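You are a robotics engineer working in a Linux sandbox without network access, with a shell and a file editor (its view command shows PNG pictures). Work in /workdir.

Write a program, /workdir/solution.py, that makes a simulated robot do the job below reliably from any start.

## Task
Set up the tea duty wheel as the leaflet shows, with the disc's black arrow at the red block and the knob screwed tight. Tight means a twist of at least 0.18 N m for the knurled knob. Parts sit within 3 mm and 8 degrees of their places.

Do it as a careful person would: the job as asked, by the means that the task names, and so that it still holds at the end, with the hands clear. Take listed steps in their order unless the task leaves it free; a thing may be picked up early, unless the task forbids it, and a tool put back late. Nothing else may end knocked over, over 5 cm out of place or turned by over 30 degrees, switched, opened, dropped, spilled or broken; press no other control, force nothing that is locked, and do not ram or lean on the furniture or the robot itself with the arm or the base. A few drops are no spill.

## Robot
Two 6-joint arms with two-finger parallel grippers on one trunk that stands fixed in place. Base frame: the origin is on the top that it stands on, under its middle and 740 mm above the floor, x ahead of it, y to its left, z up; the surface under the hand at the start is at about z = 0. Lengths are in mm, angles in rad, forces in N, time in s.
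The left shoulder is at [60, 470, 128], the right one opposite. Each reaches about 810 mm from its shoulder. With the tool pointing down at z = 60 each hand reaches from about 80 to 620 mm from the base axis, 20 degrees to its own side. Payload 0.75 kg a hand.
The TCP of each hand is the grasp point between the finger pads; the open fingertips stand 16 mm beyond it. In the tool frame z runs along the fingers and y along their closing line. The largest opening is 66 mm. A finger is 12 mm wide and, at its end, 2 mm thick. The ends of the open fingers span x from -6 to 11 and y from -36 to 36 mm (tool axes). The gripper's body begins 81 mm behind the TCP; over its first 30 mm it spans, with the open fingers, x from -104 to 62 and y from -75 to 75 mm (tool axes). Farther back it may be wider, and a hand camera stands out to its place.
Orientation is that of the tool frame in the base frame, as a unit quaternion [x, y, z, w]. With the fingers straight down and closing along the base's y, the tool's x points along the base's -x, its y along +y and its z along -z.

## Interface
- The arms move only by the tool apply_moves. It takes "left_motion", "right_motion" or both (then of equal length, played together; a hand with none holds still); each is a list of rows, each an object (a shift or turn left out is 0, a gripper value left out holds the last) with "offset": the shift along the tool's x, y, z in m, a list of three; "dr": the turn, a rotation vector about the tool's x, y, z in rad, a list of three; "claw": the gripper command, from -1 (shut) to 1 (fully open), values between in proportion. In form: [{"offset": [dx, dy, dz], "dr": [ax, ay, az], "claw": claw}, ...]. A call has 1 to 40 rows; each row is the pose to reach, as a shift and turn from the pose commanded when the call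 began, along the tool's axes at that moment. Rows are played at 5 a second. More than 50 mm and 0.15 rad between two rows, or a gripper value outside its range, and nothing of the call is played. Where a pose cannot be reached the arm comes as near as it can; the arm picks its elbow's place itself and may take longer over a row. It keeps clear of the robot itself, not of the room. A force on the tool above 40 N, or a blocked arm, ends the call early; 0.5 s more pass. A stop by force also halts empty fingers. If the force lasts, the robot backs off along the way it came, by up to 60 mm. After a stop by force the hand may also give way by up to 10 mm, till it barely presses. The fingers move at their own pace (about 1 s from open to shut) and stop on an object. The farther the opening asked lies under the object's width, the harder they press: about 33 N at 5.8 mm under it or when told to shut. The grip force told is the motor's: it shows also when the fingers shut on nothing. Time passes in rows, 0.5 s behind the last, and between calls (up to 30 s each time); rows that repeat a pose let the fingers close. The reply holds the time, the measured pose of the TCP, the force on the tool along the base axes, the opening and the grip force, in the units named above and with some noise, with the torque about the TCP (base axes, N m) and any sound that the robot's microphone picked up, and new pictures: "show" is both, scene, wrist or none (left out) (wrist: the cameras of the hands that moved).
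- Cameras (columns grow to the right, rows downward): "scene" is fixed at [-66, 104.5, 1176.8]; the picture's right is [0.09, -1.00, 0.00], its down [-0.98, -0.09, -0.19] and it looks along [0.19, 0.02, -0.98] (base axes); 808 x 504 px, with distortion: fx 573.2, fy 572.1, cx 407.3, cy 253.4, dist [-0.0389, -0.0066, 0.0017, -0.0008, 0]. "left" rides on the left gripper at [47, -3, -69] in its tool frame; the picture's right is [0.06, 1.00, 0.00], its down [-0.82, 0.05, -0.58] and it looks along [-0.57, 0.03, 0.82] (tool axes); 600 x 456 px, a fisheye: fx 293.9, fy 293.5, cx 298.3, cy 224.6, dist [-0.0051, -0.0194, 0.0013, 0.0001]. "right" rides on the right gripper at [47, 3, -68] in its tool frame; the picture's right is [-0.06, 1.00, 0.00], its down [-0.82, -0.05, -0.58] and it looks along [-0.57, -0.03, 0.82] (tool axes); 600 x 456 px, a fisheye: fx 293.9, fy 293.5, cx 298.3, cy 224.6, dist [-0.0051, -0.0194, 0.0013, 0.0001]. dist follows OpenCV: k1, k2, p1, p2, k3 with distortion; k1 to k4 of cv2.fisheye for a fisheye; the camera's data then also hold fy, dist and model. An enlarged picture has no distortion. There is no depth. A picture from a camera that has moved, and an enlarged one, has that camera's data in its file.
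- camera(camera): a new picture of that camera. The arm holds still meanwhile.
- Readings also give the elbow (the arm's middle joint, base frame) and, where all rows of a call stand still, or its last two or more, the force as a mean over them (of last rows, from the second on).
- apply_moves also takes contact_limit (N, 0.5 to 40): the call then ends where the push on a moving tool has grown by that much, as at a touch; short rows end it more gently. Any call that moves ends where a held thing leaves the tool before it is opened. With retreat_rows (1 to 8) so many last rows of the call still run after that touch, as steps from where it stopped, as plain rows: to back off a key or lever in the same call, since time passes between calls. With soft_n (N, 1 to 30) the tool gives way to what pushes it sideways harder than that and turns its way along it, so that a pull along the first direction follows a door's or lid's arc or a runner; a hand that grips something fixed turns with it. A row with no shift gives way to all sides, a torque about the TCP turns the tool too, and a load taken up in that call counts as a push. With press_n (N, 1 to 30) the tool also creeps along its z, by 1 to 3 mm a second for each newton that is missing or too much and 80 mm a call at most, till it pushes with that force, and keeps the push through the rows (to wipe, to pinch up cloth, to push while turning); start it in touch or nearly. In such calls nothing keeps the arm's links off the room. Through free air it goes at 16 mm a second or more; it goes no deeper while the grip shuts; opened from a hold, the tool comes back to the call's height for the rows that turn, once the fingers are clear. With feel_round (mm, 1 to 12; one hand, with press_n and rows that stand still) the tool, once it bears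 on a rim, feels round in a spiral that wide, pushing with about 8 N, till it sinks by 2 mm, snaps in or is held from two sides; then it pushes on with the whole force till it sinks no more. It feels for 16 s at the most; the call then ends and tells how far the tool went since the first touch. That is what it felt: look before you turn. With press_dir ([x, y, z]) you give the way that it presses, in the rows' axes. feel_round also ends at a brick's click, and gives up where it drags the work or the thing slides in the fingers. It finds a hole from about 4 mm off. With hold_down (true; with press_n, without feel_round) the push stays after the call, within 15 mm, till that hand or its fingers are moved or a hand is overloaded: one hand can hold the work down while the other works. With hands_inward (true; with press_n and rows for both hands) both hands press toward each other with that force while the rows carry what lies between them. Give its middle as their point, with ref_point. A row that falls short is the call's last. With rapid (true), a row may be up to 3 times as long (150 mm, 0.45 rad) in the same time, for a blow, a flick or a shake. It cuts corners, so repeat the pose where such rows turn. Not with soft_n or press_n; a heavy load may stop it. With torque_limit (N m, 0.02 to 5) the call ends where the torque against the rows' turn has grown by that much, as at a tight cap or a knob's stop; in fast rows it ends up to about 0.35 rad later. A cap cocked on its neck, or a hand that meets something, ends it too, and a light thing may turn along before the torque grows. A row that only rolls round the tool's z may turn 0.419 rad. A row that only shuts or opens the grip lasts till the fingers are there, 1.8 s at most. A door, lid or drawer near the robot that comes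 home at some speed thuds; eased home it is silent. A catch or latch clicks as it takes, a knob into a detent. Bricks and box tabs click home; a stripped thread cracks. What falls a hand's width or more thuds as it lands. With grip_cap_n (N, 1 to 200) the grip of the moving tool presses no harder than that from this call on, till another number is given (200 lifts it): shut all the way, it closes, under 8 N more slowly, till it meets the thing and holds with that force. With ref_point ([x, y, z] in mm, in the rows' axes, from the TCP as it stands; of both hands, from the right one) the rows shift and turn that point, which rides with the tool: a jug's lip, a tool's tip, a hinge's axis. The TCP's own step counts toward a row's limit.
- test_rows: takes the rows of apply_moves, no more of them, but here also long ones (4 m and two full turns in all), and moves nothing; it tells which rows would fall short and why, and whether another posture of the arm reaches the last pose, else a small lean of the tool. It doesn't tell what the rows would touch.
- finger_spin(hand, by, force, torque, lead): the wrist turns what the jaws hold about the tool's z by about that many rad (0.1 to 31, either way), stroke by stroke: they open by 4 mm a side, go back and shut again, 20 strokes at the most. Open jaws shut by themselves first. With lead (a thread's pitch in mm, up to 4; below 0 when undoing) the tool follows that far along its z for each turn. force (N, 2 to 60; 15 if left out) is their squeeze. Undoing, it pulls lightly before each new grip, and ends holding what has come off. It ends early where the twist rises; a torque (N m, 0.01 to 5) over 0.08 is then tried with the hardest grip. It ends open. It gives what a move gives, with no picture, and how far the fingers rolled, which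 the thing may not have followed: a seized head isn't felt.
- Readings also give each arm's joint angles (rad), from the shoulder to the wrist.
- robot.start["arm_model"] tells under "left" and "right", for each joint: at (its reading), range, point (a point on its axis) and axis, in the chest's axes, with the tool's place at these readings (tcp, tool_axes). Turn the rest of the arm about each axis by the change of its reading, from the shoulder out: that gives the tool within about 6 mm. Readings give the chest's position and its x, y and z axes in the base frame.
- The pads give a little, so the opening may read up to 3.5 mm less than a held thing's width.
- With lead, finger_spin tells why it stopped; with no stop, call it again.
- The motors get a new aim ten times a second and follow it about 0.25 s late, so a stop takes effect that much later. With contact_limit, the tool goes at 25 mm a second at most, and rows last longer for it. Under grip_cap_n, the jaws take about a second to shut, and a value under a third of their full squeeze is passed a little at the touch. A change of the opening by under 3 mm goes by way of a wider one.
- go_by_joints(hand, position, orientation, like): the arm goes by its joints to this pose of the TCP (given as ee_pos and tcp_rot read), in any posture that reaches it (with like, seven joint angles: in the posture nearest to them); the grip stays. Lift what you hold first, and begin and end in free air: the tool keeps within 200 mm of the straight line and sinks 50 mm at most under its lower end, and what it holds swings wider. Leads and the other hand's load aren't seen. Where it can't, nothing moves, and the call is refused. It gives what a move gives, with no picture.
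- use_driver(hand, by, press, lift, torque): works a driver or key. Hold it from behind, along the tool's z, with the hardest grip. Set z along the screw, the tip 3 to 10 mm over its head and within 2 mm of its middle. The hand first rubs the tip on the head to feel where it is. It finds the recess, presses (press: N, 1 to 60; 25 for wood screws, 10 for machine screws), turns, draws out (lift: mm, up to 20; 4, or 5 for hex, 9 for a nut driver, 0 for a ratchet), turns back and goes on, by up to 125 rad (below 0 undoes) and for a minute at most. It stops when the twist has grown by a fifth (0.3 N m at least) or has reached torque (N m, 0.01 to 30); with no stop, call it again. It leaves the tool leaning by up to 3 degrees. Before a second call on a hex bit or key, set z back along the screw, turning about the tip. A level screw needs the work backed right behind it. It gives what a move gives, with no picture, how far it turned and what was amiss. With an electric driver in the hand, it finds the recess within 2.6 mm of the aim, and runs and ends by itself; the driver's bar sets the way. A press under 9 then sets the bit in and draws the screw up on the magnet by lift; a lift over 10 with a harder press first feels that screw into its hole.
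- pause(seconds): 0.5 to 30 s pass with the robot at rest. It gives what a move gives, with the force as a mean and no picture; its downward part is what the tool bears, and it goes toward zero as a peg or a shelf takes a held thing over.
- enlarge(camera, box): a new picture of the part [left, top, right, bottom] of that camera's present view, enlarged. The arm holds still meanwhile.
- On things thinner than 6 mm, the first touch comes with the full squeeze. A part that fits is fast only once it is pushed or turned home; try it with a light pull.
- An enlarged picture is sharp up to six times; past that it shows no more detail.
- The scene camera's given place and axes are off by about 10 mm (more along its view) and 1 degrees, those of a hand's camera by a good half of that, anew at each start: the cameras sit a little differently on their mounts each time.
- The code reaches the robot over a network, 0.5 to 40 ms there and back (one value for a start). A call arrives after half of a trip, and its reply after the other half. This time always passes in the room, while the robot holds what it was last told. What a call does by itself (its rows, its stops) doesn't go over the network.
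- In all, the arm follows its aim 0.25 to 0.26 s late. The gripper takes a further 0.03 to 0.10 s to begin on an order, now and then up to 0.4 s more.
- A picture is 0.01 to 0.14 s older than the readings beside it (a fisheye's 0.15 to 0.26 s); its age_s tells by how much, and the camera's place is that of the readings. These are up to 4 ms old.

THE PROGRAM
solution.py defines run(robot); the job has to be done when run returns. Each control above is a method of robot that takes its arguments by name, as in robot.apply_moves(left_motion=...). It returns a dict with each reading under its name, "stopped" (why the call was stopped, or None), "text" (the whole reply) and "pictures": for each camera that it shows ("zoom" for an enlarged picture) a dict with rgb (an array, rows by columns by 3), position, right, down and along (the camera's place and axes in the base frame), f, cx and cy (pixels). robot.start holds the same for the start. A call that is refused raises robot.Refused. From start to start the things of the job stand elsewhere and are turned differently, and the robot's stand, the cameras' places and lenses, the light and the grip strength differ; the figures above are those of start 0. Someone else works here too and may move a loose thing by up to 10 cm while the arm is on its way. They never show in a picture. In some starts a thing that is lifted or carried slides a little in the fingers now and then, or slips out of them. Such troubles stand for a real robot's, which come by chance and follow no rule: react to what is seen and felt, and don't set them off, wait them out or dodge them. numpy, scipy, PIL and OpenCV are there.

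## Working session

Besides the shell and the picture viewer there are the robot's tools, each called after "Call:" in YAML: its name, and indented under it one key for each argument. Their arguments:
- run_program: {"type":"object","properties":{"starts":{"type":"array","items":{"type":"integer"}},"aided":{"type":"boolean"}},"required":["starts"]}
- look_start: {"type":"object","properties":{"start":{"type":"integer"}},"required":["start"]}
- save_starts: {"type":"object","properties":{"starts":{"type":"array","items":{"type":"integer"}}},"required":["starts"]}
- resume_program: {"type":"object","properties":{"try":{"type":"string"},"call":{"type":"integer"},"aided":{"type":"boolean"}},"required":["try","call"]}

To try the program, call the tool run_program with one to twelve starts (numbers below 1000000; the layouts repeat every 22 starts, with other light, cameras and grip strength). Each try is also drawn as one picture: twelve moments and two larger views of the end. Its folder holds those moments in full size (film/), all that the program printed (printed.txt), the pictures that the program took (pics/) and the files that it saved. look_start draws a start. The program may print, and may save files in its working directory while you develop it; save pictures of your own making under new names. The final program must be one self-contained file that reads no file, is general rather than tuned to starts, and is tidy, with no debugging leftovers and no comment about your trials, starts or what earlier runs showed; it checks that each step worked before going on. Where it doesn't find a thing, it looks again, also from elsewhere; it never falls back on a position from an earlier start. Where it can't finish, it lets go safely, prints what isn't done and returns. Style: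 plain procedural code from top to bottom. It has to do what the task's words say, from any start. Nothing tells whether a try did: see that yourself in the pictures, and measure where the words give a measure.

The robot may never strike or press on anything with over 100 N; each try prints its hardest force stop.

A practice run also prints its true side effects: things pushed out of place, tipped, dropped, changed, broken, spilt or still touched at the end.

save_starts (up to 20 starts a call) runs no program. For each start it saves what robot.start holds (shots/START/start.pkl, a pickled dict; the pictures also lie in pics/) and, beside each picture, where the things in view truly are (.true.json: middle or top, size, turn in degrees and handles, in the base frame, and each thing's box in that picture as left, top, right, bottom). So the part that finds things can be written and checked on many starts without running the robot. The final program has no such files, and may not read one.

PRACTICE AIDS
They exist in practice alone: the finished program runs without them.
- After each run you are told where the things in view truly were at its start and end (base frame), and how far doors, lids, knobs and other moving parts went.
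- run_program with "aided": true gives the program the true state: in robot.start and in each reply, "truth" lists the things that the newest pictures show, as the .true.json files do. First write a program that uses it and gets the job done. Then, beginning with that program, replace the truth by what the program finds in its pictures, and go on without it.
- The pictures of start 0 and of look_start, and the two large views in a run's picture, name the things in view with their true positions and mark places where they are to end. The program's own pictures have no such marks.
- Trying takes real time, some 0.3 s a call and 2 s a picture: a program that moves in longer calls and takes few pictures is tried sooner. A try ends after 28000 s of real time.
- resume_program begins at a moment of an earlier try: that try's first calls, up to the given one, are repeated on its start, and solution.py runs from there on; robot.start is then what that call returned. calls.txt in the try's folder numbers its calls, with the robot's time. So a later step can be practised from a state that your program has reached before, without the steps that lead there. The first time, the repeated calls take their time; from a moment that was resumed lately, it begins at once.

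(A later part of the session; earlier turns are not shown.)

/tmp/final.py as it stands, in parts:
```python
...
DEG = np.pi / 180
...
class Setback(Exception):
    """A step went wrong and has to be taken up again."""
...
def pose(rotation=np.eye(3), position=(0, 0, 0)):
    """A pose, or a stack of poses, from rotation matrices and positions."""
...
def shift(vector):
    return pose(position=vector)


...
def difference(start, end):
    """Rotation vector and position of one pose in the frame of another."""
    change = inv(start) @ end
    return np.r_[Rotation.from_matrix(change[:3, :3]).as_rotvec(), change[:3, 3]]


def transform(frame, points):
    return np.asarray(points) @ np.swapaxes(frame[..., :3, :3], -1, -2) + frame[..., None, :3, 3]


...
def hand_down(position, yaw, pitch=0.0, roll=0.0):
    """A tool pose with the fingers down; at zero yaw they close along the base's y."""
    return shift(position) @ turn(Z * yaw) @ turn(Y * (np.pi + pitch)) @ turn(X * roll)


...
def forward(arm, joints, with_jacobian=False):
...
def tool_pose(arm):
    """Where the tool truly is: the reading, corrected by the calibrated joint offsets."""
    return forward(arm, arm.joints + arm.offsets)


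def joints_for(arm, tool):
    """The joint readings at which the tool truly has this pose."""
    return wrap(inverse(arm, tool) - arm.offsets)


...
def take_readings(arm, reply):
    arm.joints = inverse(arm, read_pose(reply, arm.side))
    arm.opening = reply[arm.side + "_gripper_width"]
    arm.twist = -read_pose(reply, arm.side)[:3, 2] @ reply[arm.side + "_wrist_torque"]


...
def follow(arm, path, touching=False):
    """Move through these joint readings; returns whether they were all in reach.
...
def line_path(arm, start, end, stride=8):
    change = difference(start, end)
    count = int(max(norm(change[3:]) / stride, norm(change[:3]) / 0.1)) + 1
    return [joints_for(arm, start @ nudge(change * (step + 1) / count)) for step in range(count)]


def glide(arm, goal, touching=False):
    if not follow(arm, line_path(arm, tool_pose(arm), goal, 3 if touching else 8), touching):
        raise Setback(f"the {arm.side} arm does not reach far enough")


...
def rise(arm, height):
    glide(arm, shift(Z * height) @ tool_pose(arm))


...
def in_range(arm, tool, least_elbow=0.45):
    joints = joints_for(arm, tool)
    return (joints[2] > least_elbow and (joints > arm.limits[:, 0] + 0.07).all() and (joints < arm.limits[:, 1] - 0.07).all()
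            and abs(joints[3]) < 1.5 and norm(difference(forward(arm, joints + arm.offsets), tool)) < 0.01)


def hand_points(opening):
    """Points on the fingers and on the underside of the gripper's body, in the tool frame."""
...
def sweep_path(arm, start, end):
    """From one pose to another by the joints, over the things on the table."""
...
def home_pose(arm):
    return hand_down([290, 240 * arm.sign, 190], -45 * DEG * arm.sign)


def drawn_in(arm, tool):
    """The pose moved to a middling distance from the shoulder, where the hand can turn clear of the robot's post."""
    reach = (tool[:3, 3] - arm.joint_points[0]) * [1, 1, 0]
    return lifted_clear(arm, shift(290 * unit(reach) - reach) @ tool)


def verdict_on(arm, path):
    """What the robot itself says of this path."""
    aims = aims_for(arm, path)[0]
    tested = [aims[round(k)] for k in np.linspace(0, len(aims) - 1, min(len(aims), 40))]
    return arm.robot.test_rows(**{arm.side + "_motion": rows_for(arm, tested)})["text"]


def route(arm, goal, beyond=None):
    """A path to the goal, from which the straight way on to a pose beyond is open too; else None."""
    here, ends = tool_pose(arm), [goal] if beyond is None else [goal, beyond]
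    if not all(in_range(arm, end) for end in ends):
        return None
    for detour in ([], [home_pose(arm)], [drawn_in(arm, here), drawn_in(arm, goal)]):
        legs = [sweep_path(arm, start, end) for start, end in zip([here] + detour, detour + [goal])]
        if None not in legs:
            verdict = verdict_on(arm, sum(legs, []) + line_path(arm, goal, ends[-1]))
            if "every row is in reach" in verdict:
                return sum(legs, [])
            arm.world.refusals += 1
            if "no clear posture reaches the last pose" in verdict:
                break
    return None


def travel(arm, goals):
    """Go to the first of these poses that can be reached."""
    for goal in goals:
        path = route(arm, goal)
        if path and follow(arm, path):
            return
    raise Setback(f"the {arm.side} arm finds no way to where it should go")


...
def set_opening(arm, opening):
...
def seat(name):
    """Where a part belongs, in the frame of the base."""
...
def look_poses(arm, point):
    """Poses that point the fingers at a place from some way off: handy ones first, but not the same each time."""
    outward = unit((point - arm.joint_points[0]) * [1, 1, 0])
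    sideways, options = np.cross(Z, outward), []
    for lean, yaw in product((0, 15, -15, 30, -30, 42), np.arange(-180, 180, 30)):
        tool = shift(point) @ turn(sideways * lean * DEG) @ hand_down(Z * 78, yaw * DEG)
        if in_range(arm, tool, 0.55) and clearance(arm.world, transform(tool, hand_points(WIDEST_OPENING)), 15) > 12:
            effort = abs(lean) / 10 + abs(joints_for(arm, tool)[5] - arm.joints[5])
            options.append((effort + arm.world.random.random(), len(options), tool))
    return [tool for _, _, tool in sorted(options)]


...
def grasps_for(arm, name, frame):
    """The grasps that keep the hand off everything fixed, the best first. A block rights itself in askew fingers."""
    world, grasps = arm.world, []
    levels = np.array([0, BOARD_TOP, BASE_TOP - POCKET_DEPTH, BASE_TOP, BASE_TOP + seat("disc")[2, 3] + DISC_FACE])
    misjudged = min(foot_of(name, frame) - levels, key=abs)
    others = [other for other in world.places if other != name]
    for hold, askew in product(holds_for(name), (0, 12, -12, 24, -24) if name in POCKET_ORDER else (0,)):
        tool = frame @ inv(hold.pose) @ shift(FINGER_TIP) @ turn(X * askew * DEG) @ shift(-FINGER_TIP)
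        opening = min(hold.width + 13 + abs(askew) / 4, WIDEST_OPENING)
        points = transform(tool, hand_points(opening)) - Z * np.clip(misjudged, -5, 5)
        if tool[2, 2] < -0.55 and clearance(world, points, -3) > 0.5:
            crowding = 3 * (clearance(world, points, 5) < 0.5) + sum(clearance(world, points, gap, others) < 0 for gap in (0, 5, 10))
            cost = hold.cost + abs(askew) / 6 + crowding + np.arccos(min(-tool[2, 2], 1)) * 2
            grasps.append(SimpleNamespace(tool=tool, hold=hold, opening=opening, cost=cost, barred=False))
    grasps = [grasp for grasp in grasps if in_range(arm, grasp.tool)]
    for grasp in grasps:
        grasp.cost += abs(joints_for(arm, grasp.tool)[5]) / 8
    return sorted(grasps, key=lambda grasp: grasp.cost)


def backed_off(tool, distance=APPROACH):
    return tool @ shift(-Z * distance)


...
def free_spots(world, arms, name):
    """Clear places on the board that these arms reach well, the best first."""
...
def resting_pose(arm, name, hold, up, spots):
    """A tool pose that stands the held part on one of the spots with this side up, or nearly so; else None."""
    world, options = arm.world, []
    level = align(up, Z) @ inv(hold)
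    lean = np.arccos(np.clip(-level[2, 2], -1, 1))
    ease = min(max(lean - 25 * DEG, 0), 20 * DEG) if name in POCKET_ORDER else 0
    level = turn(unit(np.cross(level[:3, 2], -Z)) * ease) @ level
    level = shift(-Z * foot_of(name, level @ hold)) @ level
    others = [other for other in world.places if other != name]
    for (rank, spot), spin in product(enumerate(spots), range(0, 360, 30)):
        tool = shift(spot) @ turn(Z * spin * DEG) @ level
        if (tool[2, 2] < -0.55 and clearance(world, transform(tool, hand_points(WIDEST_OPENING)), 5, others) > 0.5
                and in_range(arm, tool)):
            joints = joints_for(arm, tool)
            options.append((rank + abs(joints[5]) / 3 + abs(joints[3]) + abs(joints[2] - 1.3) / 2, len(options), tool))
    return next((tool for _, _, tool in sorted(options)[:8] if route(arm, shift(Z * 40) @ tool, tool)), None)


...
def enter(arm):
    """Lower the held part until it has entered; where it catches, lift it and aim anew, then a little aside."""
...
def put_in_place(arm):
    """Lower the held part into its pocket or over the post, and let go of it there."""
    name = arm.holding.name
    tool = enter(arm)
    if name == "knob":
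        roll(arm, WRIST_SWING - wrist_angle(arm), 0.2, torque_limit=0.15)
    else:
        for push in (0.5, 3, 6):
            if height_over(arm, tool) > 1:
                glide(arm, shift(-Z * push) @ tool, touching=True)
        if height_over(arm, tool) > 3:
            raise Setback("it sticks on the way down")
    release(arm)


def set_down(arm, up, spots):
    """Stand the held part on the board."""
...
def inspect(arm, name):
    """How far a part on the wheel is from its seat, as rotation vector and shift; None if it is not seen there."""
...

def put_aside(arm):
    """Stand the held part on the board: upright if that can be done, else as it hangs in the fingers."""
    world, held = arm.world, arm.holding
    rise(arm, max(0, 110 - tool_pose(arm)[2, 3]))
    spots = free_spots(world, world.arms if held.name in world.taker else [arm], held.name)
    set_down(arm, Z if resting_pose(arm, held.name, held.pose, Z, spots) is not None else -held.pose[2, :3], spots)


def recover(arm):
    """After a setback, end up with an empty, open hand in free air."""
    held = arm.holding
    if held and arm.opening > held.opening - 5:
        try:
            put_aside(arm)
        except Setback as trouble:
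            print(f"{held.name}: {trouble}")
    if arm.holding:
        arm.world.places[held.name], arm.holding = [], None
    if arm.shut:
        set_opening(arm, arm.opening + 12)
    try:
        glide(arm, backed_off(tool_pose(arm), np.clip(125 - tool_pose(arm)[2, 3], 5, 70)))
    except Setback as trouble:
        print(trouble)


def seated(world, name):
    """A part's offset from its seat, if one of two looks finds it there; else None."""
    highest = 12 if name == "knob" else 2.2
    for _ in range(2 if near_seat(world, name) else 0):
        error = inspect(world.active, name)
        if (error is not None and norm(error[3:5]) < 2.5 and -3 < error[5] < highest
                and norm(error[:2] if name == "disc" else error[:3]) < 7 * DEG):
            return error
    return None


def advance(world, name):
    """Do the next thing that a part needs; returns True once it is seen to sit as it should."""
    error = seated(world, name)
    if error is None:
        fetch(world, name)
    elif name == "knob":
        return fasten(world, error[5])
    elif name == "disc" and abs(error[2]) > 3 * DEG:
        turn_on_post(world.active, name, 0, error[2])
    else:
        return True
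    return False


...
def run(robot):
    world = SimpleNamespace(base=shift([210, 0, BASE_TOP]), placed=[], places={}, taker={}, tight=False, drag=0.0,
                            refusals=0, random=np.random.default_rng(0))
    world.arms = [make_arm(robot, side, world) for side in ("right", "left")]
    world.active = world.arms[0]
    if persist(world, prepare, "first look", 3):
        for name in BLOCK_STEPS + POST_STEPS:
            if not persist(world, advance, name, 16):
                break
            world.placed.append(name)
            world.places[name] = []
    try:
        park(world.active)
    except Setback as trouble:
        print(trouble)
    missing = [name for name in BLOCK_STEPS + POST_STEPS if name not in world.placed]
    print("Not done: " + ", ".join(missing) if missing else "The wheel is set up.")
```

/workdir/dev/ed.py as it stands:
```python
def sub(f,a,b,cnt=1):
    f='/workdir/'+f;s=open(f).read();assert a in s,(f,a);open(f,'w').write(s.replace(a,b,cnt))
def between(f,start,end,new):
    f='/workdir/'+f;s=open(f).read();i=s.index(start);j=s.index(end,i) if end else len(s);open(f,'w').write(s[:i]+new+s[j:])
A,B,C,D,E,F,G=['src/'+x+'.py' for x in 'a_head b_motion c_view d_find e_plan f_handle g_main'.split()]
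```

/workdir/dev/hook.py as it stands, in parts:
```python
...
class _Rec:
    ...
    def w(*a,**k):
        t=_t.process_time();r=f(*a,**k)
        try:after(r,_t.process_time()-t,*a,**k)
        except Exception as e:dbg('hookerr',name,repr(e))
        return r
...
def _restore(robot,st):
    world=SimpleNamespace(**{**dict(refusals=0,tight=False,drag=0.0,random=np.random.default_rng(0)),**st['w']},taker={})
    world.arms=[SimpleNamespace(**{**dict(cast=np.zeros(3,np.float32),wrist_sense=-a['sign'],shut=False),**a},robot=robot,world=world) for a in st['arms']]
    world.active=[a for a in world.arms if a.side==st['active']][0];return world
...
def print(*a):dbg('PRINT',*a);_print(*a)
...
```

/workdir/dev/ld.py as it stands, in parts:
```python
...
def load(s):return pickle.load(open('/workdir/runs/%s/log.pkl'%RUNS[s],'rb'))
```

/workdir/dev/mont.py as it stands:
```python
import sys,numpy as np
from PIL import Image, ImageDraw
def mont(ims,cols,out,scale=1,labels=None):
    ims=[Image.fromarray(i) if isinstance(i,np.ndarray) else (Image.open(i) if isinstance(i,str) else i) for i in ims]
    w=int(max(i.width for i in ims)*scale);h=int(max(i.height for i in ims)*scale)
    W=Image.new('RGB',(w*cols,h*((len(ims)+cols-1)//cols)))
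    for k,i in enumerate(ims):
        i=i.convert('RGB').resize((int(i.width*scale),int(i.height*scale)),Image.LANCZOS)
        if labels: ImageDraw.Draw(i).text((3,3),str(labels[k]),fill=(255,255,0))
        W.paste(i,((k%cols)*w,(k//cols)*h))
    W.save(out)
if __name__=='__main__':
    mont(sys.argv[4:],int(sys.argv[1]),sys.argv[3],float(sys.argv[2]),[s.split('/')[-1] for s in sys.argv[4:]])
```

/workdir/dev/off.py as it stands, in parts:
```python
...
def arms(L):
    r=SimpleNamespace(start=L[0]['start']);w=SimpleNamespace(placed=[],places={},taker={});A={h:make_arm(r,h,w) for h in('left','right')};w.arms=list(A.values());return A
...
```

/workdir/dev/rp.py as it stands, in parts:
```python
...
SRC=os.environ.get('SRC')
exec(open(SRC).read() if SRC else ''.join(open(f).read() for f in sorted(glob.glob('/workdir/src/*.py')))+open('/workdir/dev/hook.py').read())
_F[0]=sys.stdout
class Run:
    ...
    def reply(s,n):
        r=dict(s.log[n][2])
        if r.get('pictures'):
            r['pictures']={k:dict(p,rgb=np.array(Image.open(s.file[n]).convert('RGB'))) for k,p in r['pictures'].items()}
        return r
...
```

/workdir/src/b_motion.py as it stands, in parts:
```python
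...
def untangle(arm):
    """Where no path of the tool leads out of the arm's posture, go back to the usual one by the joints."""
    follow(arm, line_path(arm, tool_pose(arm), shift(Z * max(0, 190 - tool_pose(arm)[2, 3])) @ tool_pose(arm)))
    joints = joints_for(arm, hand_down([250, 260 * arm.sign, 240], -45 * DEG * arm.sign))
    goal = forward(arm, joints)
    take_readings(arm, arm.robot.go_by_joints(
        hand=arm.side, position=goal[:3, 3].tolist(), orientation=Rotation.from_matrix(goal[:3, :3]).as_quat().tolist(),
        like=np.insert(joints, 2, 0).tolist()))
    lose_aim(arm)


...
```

View /workdir/runs/036_start195/film.png

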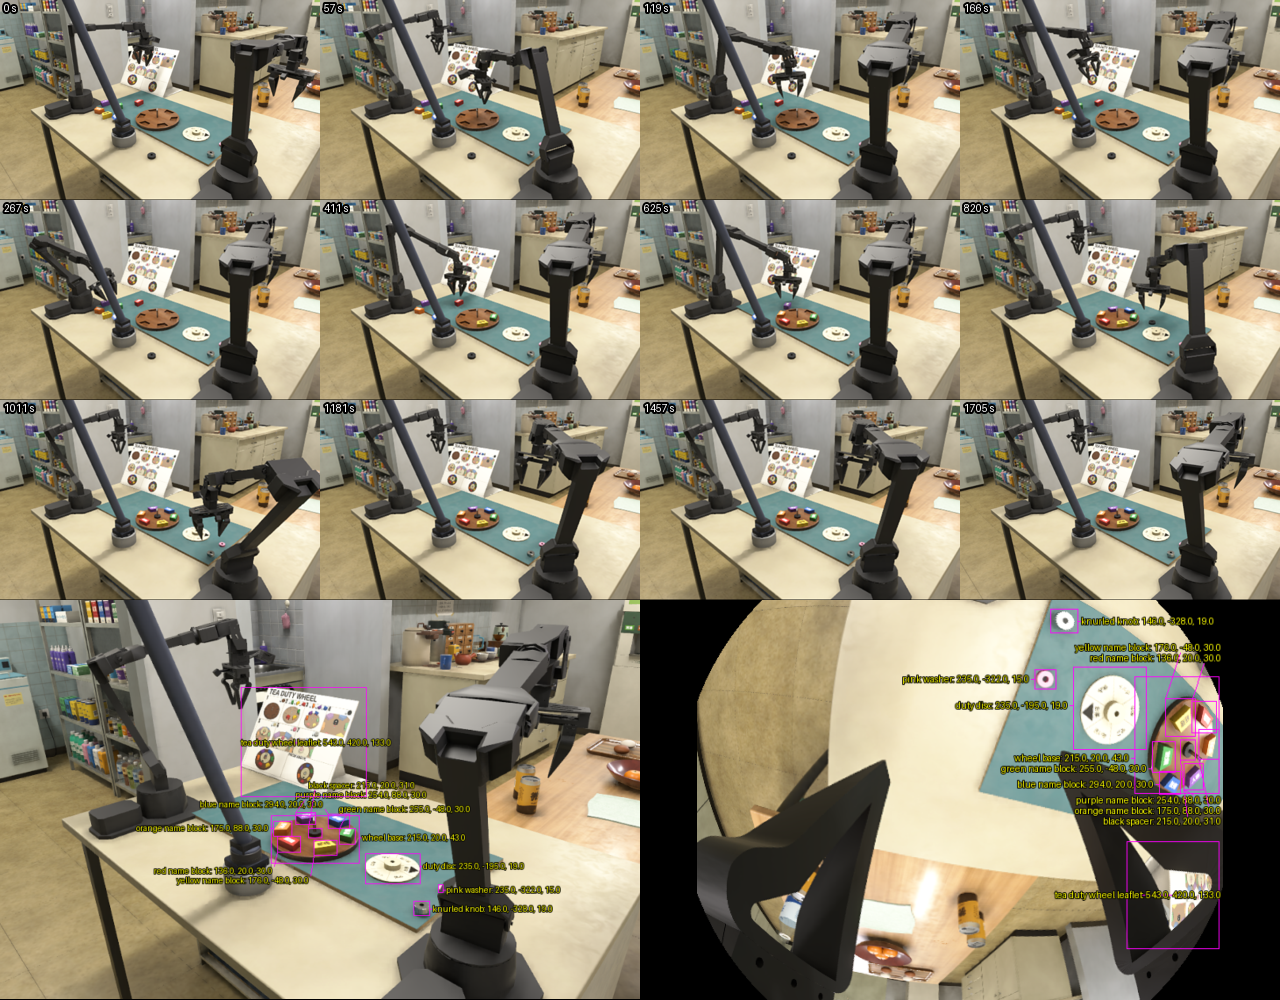

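```bash
cd /workdir; grep -n "take_readings" src/*.py; cat > /tmp/e1.py <<'E'
from ed import *
sub(B,'''    arm.opening = reply[arm.side + "_gripper_width"]
''','''    arm.flipped = abs(reply[arm.side + "_joint angles"][4]) > 2
    arm.opening = reply[arm.side + "_gripper_width"]
''')
sub(B,'''            and abs(joints[3]) < 1.5 and norm(difference(forward(arm, joints + arm.offsets), tool)) < 0.01)
''','''            and abs(joints[3]) < 1.5 and joints[4] > 0.15 and norm(difference(forward(arm, joints + arm.offsets), tool)) < 0.01)


def risk_of_flip(joints):
    """A cost for a hand nearly in line with the forearm, where the wrist may flip over."""
    return 5 * max(0.6 - joints[4], 0)
''')
between(B,'def route(arm, goal','def travel(','''def gap_to_mast(arm, path):
    """How near the hand comes to the axis of the robot's mast on this path."""
    tools = np.array([forward(arm, joints + arm.offsets) for joints in path])
    return norm(transform(tools, hand_points(arm.opening))[..., :2], axis=-1).min()


def paths_to(arm, goal):
    """Yields the direct path and the detours; those that swing close to the robot's mast come last."""
    here, close = tool_pose(arm), []
    for detour in ([], [home_pose(arm)], [drawn_in(arm, here), drawn_in(arm, goal)]):
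        legs = [sweep_path(arm, start, end) for start, end in zip([here] + detour, detour + [goal])]
        if None not in legs:
            path = sum(legs, [])
            if gap_to_mast(arm, path) > min(55, gap_to_mast(arm, [path[0], path[-1]]) - 4):
                yield path
            else:
                close.append(path)
    yield from sorted(close, key=lambda path: -gap_to_mast(arm, path))


def route(arm, goal, beyond=None):
    """A path to the goal, from which the straight way on to a pose beyond is open too; else None."""
    if arm.flipped:
        raise Setback(f"the {arm.side} wrist has flipped over")
    ends = [goal] if beyond is None else [goal, beyond]
    if not all(in_range(arm, end) for end in ends):
        return None
    for path in paths_to(arm, goal):
        verdict = verdict_on(arm, path + line_path(arm, goal, ends[-1]))
        if "every row is in reach" in verdict:
            return path
        arm.world.refusals += 1
        if "no clear posture reaches the last pose" in verdict:
            break
    return None


''')
sub(B,'''    follow(arm, line_path(arm, tool_pose(arm), shift(Z * max(0, 190''','''    if not arm.flipped and route(arm, home_pose(arm)):
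        return
    follow(arm, line_path(arm, tool_pose(arm), shift(Z * max(0, 190''')
sub(B,"clear of the robot's post","clear of the robot's mast")
sub(D,"of the robot's post","of the robot's mast")
sub(D,'''            effort = abs(lean) / 10 + abs(joints_for(arm, tool)[5] - arm.joints[5])
''','''            joints = joints_for(arm, tool)
            effort = abs(lean) / 10 + abs(joints[5] - arm.joints[5]) + risk_of_flip(joints)
''')
sub(E,'''        grasp.cost += abs(joints_for(arm, grasp.tool)[5]) / 8
''','''        joints = joints_for(arm, grasp.tool)
        grasp.cost += abs(joints[5]) / 8 + risk_of_flip(joints)
''')
sub(E,'''            options.append((rank + abs(joints[5]) / 3 + abs(joints[3]) + abs(joints[2] - 1.3) / 2, len(options), tool))
''','''            effort = abs(joints[5]) / 3 + abs(joints[3]) + abs(joints[2] - 1.3) / 2 + risk_of_flip(joints)
            options.append((rank + effort, len(options), tool))
''')
sub(F,'''    tool = enter(arm)
''','''    arm.world.offered.add(name)
    tool = enter(arm)
''')
between(G,'def put_aside(','def advance(','''def put_aside(arm):
    """Stand the held part on the board: upright if that can be done, else as it hangs in the fingers."""
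    world, held = arm.world, arm.holding
    if held is None or arm.opening < held.opening - 5:
        return
    rise(arm, max(0, 110 - tool_pose(arm)[2, 3]))
    untangle(arm)
    spots = free_spots(world, world.arms if held.name in world.taker else [arm], held.name)
    set_down(arm, Z if resting_pose(arm, held.name, held.pose, Z, spots) is not None else -held.pose[2, :3], spots)


def withdraw(arm):
    """Open the fingers and draw them back. A part that has left them is taken to lie below."""
    if arm.holding:
        arm.world.places[arm.holding.name] = [(tool_pose(arm) @ arm.holding.pose)[:3, 3] * [1, 1, 0] + Z * 25]
        arm.holding = None
    if arm.shut:
        set_opening(arm, arm.opening + 12)
    glide(arm, backed_off(tool_pose(arm), np.clip(125 - tool_pose(arm)[2, 3], 5, 70)))


def recover(arm):
    """After a setback, end up with an empty, open hand in free air."""
    for step in (put_aside, withdraw, untangle):
        try:
            step(arm)
        except (Setback, arm.robot.Refused) as trouble:
            print(f"while clearing the {arm.side} hand: {trouble}")


def seated(world, name):
    """A part's offset from its seat, if it is seen there; else None. One that has been over it may have dropped in."""
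    highest = 12 if name == "knob" else 2.2
    for _ in range(2 if near_seat(world, name) else int(name in world.offered)):
        error = inspect(world.active, name)
        if (error is not None and norm(error[3:5]) < 2.5 and -3 < error[5] < highest
                and norm(error[:2] if name == "disc" else error[:3]) < 7 * DEG):
            world.places[name] = [(world.base @ seat(name))[:3, 3]]
            return error
    return None


''')
sub(G,'''                            refusals=0, random''','''                            offered=set(), refusals=0, random''')
sub('/workdir/dev/hook.py','dict(refusals=0,','dict(offered=set(),refusals=0,')
sub('/workdir/dev/hook.py','dict(cast=','dict(flipped=False,cast=')
E
./py /tmp/e1.py; cat src/*.py > /tmp/final.py; python3 /tmp/lint.py; python3 - <<'E'
import pickle,glob,collections
for r in glob.glob('/workdir/runs/034_start161*'):
    L=pickle.load(open(r+'/log.pkl','rb'))
    print('left_joint angles' in L['start'], collections.Counter((n,'left_joint angles' in x and 'right_joint angles' in x) for n,k,x in L['log']))
    print(type(L['start']['left_joint angles']))
E
cat dev/rp.py; cat dev/x_box.py
```

```text
src/a_head.py:200:    take_readings(arm, start)
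src/b_motion.py:30:def take_readings(arm, reply):
src/b_motion.py:58:        take_readings(arm, reply)
src/b_motion.py:105:    take_readings(arm, reply)
src/b_motion.py:206:    take_readings(arm, arm.robot.go_by_joints(
src/b_motion.py:226:    take_readings(arm, reply)
src/c_view.py:30:    take_readings(arm, arm.robot.pause(seconds=0.5))
unused ['run'] dup []
undefined top z
undefined top x
undefined top y
undefined top index
lines 1785 longest 136 False False
[]
True Counter({('apply_moves', True): 390, ('test_rows', False): 350, ('pause', True): 160, ('enlarge', False): 81, ('camera', False): 79})
<class 'list'>
"""Replay of a recorded run with a mock robot."""
import sys,os,time,pickle,glob,json,numpy as np,cv2
from PIL import Image
sys.path.insert(0,'/workdir/dev')
from mont import mont
SRC=os.environ.get('SRC')
exec(open(SRC).read() if SRC else ''.join(open(f).read() for f in sorted(glob.glob('/workdir/src/*.py')))+open('/workdir/dev/hook.py').read())
_F[0]=sys.stdout
class Run:
    Refused=RuntimeError
    def __init__(s,name):
        s.dir=glob.glob(f'/workdir/runs/{name}*')[0];D=pickle.load(open(s.dir+'/log.pkl','rb'));s.log=[None]+D['log'];s.st=D['st'];s.start=D['start'];s.n=0
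        F=sorted([f for f in glob.glob(s.dir+'/pics/*.png') if not os.path.basename(f).startswith('000_')],key=lambda f:int(os.path.basename(f).split('_')[0]))
        P=[n for n in range(1,len(s.log)) if s.log[n][2].get('pictures')];s.file=dict(zip(P[::-1],F[::-1]));s.pics=P
        for k,p in s.start.get('pictures',{}).items():p['rgb']=np.zeros((456,600,3),np.uint8)
    def reply(s,n):
        r=dict(s.log[n][2])
        if r.get('pictures'):
            r['pictures']={k:dict(p,rgb=np.array(Image.open(s.file[n]).convert('RGB'))) for k,p in r['pictures'].items()}
        return r
    def world(s,tag):
        s.n=_N[0]=s.st[tag]['n'];return _restore(s,_cp.deepcopy(s.st[tag]))
    def side(s,n):
        k=s.log[n][1];return k.get('camera') or k.get('hand') or ('left' if 'left_motion' in k else 'right')
    def view(s,w,n):
        arm=[a for a in w.arms if a.side==s.side(n)][0]
        m=n
        while arm.side+'_gripper_width' not in s.log[m][2]:m-=1
        take_readings(arm,s.log[m][2]);return make_view(arm,list(s.reply(n)['pictures'].values())[0])
    def __getattr__(s,name):
        def f(**k):
            s.n+=1;_N[0]=s.n
            assert s.log[s.n][0]==name,(s.n,name,s.log[s.n][0])
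            return s.reply(s.n)
        return f
def rgb(view,mask=True):
    im=np.clip(np.exp(view.image)-8,0,255)
    if mask:im=np.where(view.free[...,None]>0,im,im*.6+[0,0,90])
    return np.ascontiguousarray(im.astype(np.uint8))
def show(fit,k=0,s=1):
    f=fit.found[k];im=cv2.resize(rgb(f.view),None,fx=s,fy=s,interpolation=cv2.INTER_CUBIC);o=sum(len(g.weight) for g in fit.found[:k])
    for p,m,v in zip(project(f.view,transform(fit.pose,f.points)),fit.matched[o:],f.visible):
        if v:cv2.circle(im,tuple(int(x) for x in (p+.5)*s),2,(0,255,0) if m else (255,0,255),-1)
    return im
np.set_printoptions(precision=2,suppress=True,linewidth=200)
MOST_REFUSALS=120
def BODY(robot):
    world=resumed(robot,'034_start164','blue');world.placed.append('blue');world.places['blue']=[]
    for a in world.arms:take_readings(a,robot.start if 'right_ee_pos' in robot.start else robot.pause(seconds=.5));lose_aim(a)
    arm=world.active=world.arms[0]
    recover(arm);dbg(tool_pose(arm)[:3,3])
    frame=shift([-63.56,-114.8,6.24])
    def first(world,name):
        grasp,rest=plan_move(arm,name,frame);dbg('refusals',world.refusals)
        pick_up(arm,name,frame,grasp)
        if rest:measure_hold(arm);set_down(arm,rest.up,rest.spots)
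        else:put_in_place(arm)
        return True
    persist(world,first,'spacer',1);dbg('refusals',world.refusals)
    persist(world,advance,'spacer',2);dbg('refusals',world.refusals)Traceback (most recent call last):
  File "/tmp/e1.py", line 117, in <module>
    sub('/workdir/dev/hook.py','dict(refusals=0,','dict(offered=set(),refusals=0,')
    ~~~^^^^^^^^^^^^^^^^^^^^^^^^^^^^^^^^^^^^^^^^^^^^^^^^^^^^^^^^^^^^^^^^^^^^^^^^^^^^
  File "/workdir/dev/ed.py", line 2, in sub
    f='/workdir/'+f;s=open(f).read();assert a in s,(f,a);open(f,'w').write(s.replace(a,b,cnt))
                      ~~~~^^^
FileNotFoundError: [Errno 2] No such file or directory: '/workdir//workdir/dev/hook.py'
```

```bash
cd /workdir; cat > /tmp/e2.py <<'E'
from ed import *
sub('dev/hook.py','dict(refusals=0,','dict(offered=set(),refusals=0,')
sub('dev/hook.py','dict(cast=','dict(flipped=False,cast=')
E
./py /tmp/e2.py; cat > /tmp/t.py <<'E'
exec(open('/workdir/dev/rp.py').read())
import time
R=Run('034_start161');w=R.world('red');arm=w.arms[0];arm.holding=None;arm.opening=32
for xy in [(4,-162),(-63,-115),(120,-150)]:
  for yaw in range(-180,180,45):
    t=hand_down([*xy,55],yaw*DEG)
    if not in_range(arm,t):continue
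    arm.joints=joints_for(arm,t);goal=hand_down([200,-20,125],60*DEG)
    t0=time.time();P=list(paths_to(arm,goal));
    d=sweep_path(arm,t,goal)
    print(xy,yaw,'start gap %.0f'%gap_to_mast(arm,[arm.joints]),'end %.0f'%gap_to_mast(arm,[joints_for(arm,goal)]),'direct',d and round(gap_to_mast(arm,d)),'order',[round(gap_to_mast(arm,p)) for p in P],'%.2f'%(time.time()-t0))
E
./py /tmp/t.py
```

```text
[294] PRINT (4, -162) -180 start gap 87 end 125 direct 5 order [68, 47, 5] 0.54
(4, -162) -180 start gap 87 end 125 direct 5 order [68, 47, 5] 0.54
[294] PRINT (4, -162) -135 start gap 76 end 125 direct 7 order [70, 76, 7] 0.80
(4, -162) -135 start gap 76 end 125 direct 7 order [70, 76, 7] 0.80
[294] PRINT (4, -162) -45 start gap 76 end 125 direct 22 order [72, 76, 22] 0.79
(4, -162) -45 start gap 76 end 125 direct 22 order [72, 76, 22] 0.79
[294] PRINT (4, -162) 0 start gap 87 end 125 direct 38 order [84, 87, 38] 0.59
(4, -162) 0 start gap 87 end 125 direct 38 order [84, 87, 38] 0.59
[294] PRINT (4, -162) 45 start gap 58 end 125 direct 34 order [58, 58, 34] 0.53
(4, -162) 45 start gap 58 end 125 direct 34 order [58, 58, 34] 0.53
[294] PRINT (4, -162) 90 start gap 58 end 125 direct 5 order [58, 42, 5] 0.53
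(4, -162) 90 start gap 58 end 125 direct 5 order [58, 42, 5] 0.53
[294] PRINT (4, -162) 135 start gap 53 end 125 direct 13 order [53, 38, 13] 0.49
(4, -162) 135 start gap 53 end 125 direct 13 order [53, 38, 13] 0.49
[294] PRINT (-63, -115) -180 start gap 55 end 125 direct 14 order [55, 14, 14] 0.57
(-63, -115) -180 start gap 55 end 125 direct 14 order [55, 14, 14] 0.57
[294] PRINT (-63, -115) -135 start gap 68 end 125 direct 10 order [68, 17, 10] 0.76
(-63, -115) -135 start gap 68 end 125 direct 10 order [68, 17, 10] 0.76
[294] PRINT (-63, -115) -90 start gap 53 end 125 direct 5 order [53, 18, 5] 0.90
(-63, -115) -90 start gap 53 end 125 direct 5 order [53, 18, 5] 0.90
[294] PRINT (-63, -115) -45 start gap 63 end 125 direct 8 order [63, 22, 8] 0.79
(-63, -115) -45 start gap 63 end 125 direct 8 order [63, 22, 8] 0.79
[294] PRINT (-63, -115) 0 start gap 57 end 125 direct 4 order [57, 29, 4] 0.68
(-63, -115) 0 start gap 57 end 125 direct 4 order [57, 29, 4] 0.68
[294] PRINT (-63, -115) 45 start gap 32 end 125 direct 7 order [31, 10, 7] 0.56
(-63, -115) 45 start gap 32 end 125 direct 7 order [31, 10, 7] 0.56
[294] PRINT (-63, -115) 90 start gap 11 end 125 direct 11 order [11, 11, 2] 0.52
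(-63, -115) 90 start gap 11 end 125 direct 11 order [11, 11, 2] 0.52
[294] PRINT (-63, -115) 135 start gap 63 end 125 direct 12 order [63, 12, 6] 0.56
(-63, -115) 135 start gap 63 end 125 direct 12 order [63, 12, 6] 0.56
[294] PRINT (120, -150) -180 start gap 91 end 125 direct 55 order [85, 91, 55] 0.65
(120, -150) -180 start gap 91 end 125 direct 55 order [85, 91, 55] 0.65
[294] PRINT (120, -150) -135 start gap 118 end 125 direct 56 order [56, 118, 106] 0.80
(120, -150) -135 start gap 118 end 125 direct 56 order [56, 118, 106] 0.80
[294] PRINT (120, -150) -90 start gap 107 end 125 direct 99 order [99, 107, 107] 0.59
(120, -150) -90 start gap 107 end 125 direct 99 order [99, 107, 107] 0.59
[294] PRINT (120, -150) -45 start gap 131 end 125 direct 92 order [92, 125, 124] 0.62
(120, -150) -45 start gap 131 end 125 direct 92 order [92, 125, 124] 0.62
[294] PRINT (120, -150) 0 start gap 107 end 125 direct 91 order [91, 107, 107] 0.41
(120, -150) 0 start gap 107 end 125 direct 91 order [91, 107, 107] 0.41
[294] PRINT (120, -150) 45 start gap 118 end 125 direct 101 order [101, 118, 118] 0.30
(120, -150) 45 start gap 118 end 125 direct 101 order [101, 118, 118] 0.30
[294] PRINT (120, -150) 90 start gap 76 end 125 direct 76 order [76, 76, 76] 0.34
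(120, -150) 90 start gap 76 end 125 direct 76 order [76, 76, 76] 0.34
[294] PRINT (120, -150) 135 start gap 89 end 125 direct 56 order [56, 89, 89] 0.40
(120, -150) 135 start gap 89 end 125 direct 56 order [56, 89, 89] 0.40
```

```bash
cd /workdir; cat src/*.py > solution.py; cp -r src /tmp/src_038; cp solution.py /tmp/final.py; python3 /tmp/lint.py
```

```text
unused ['run'] dup []
undefined top z
undefined top x
undefined top y
undefined top index
lines 1785 longest 136 False False
[]
```

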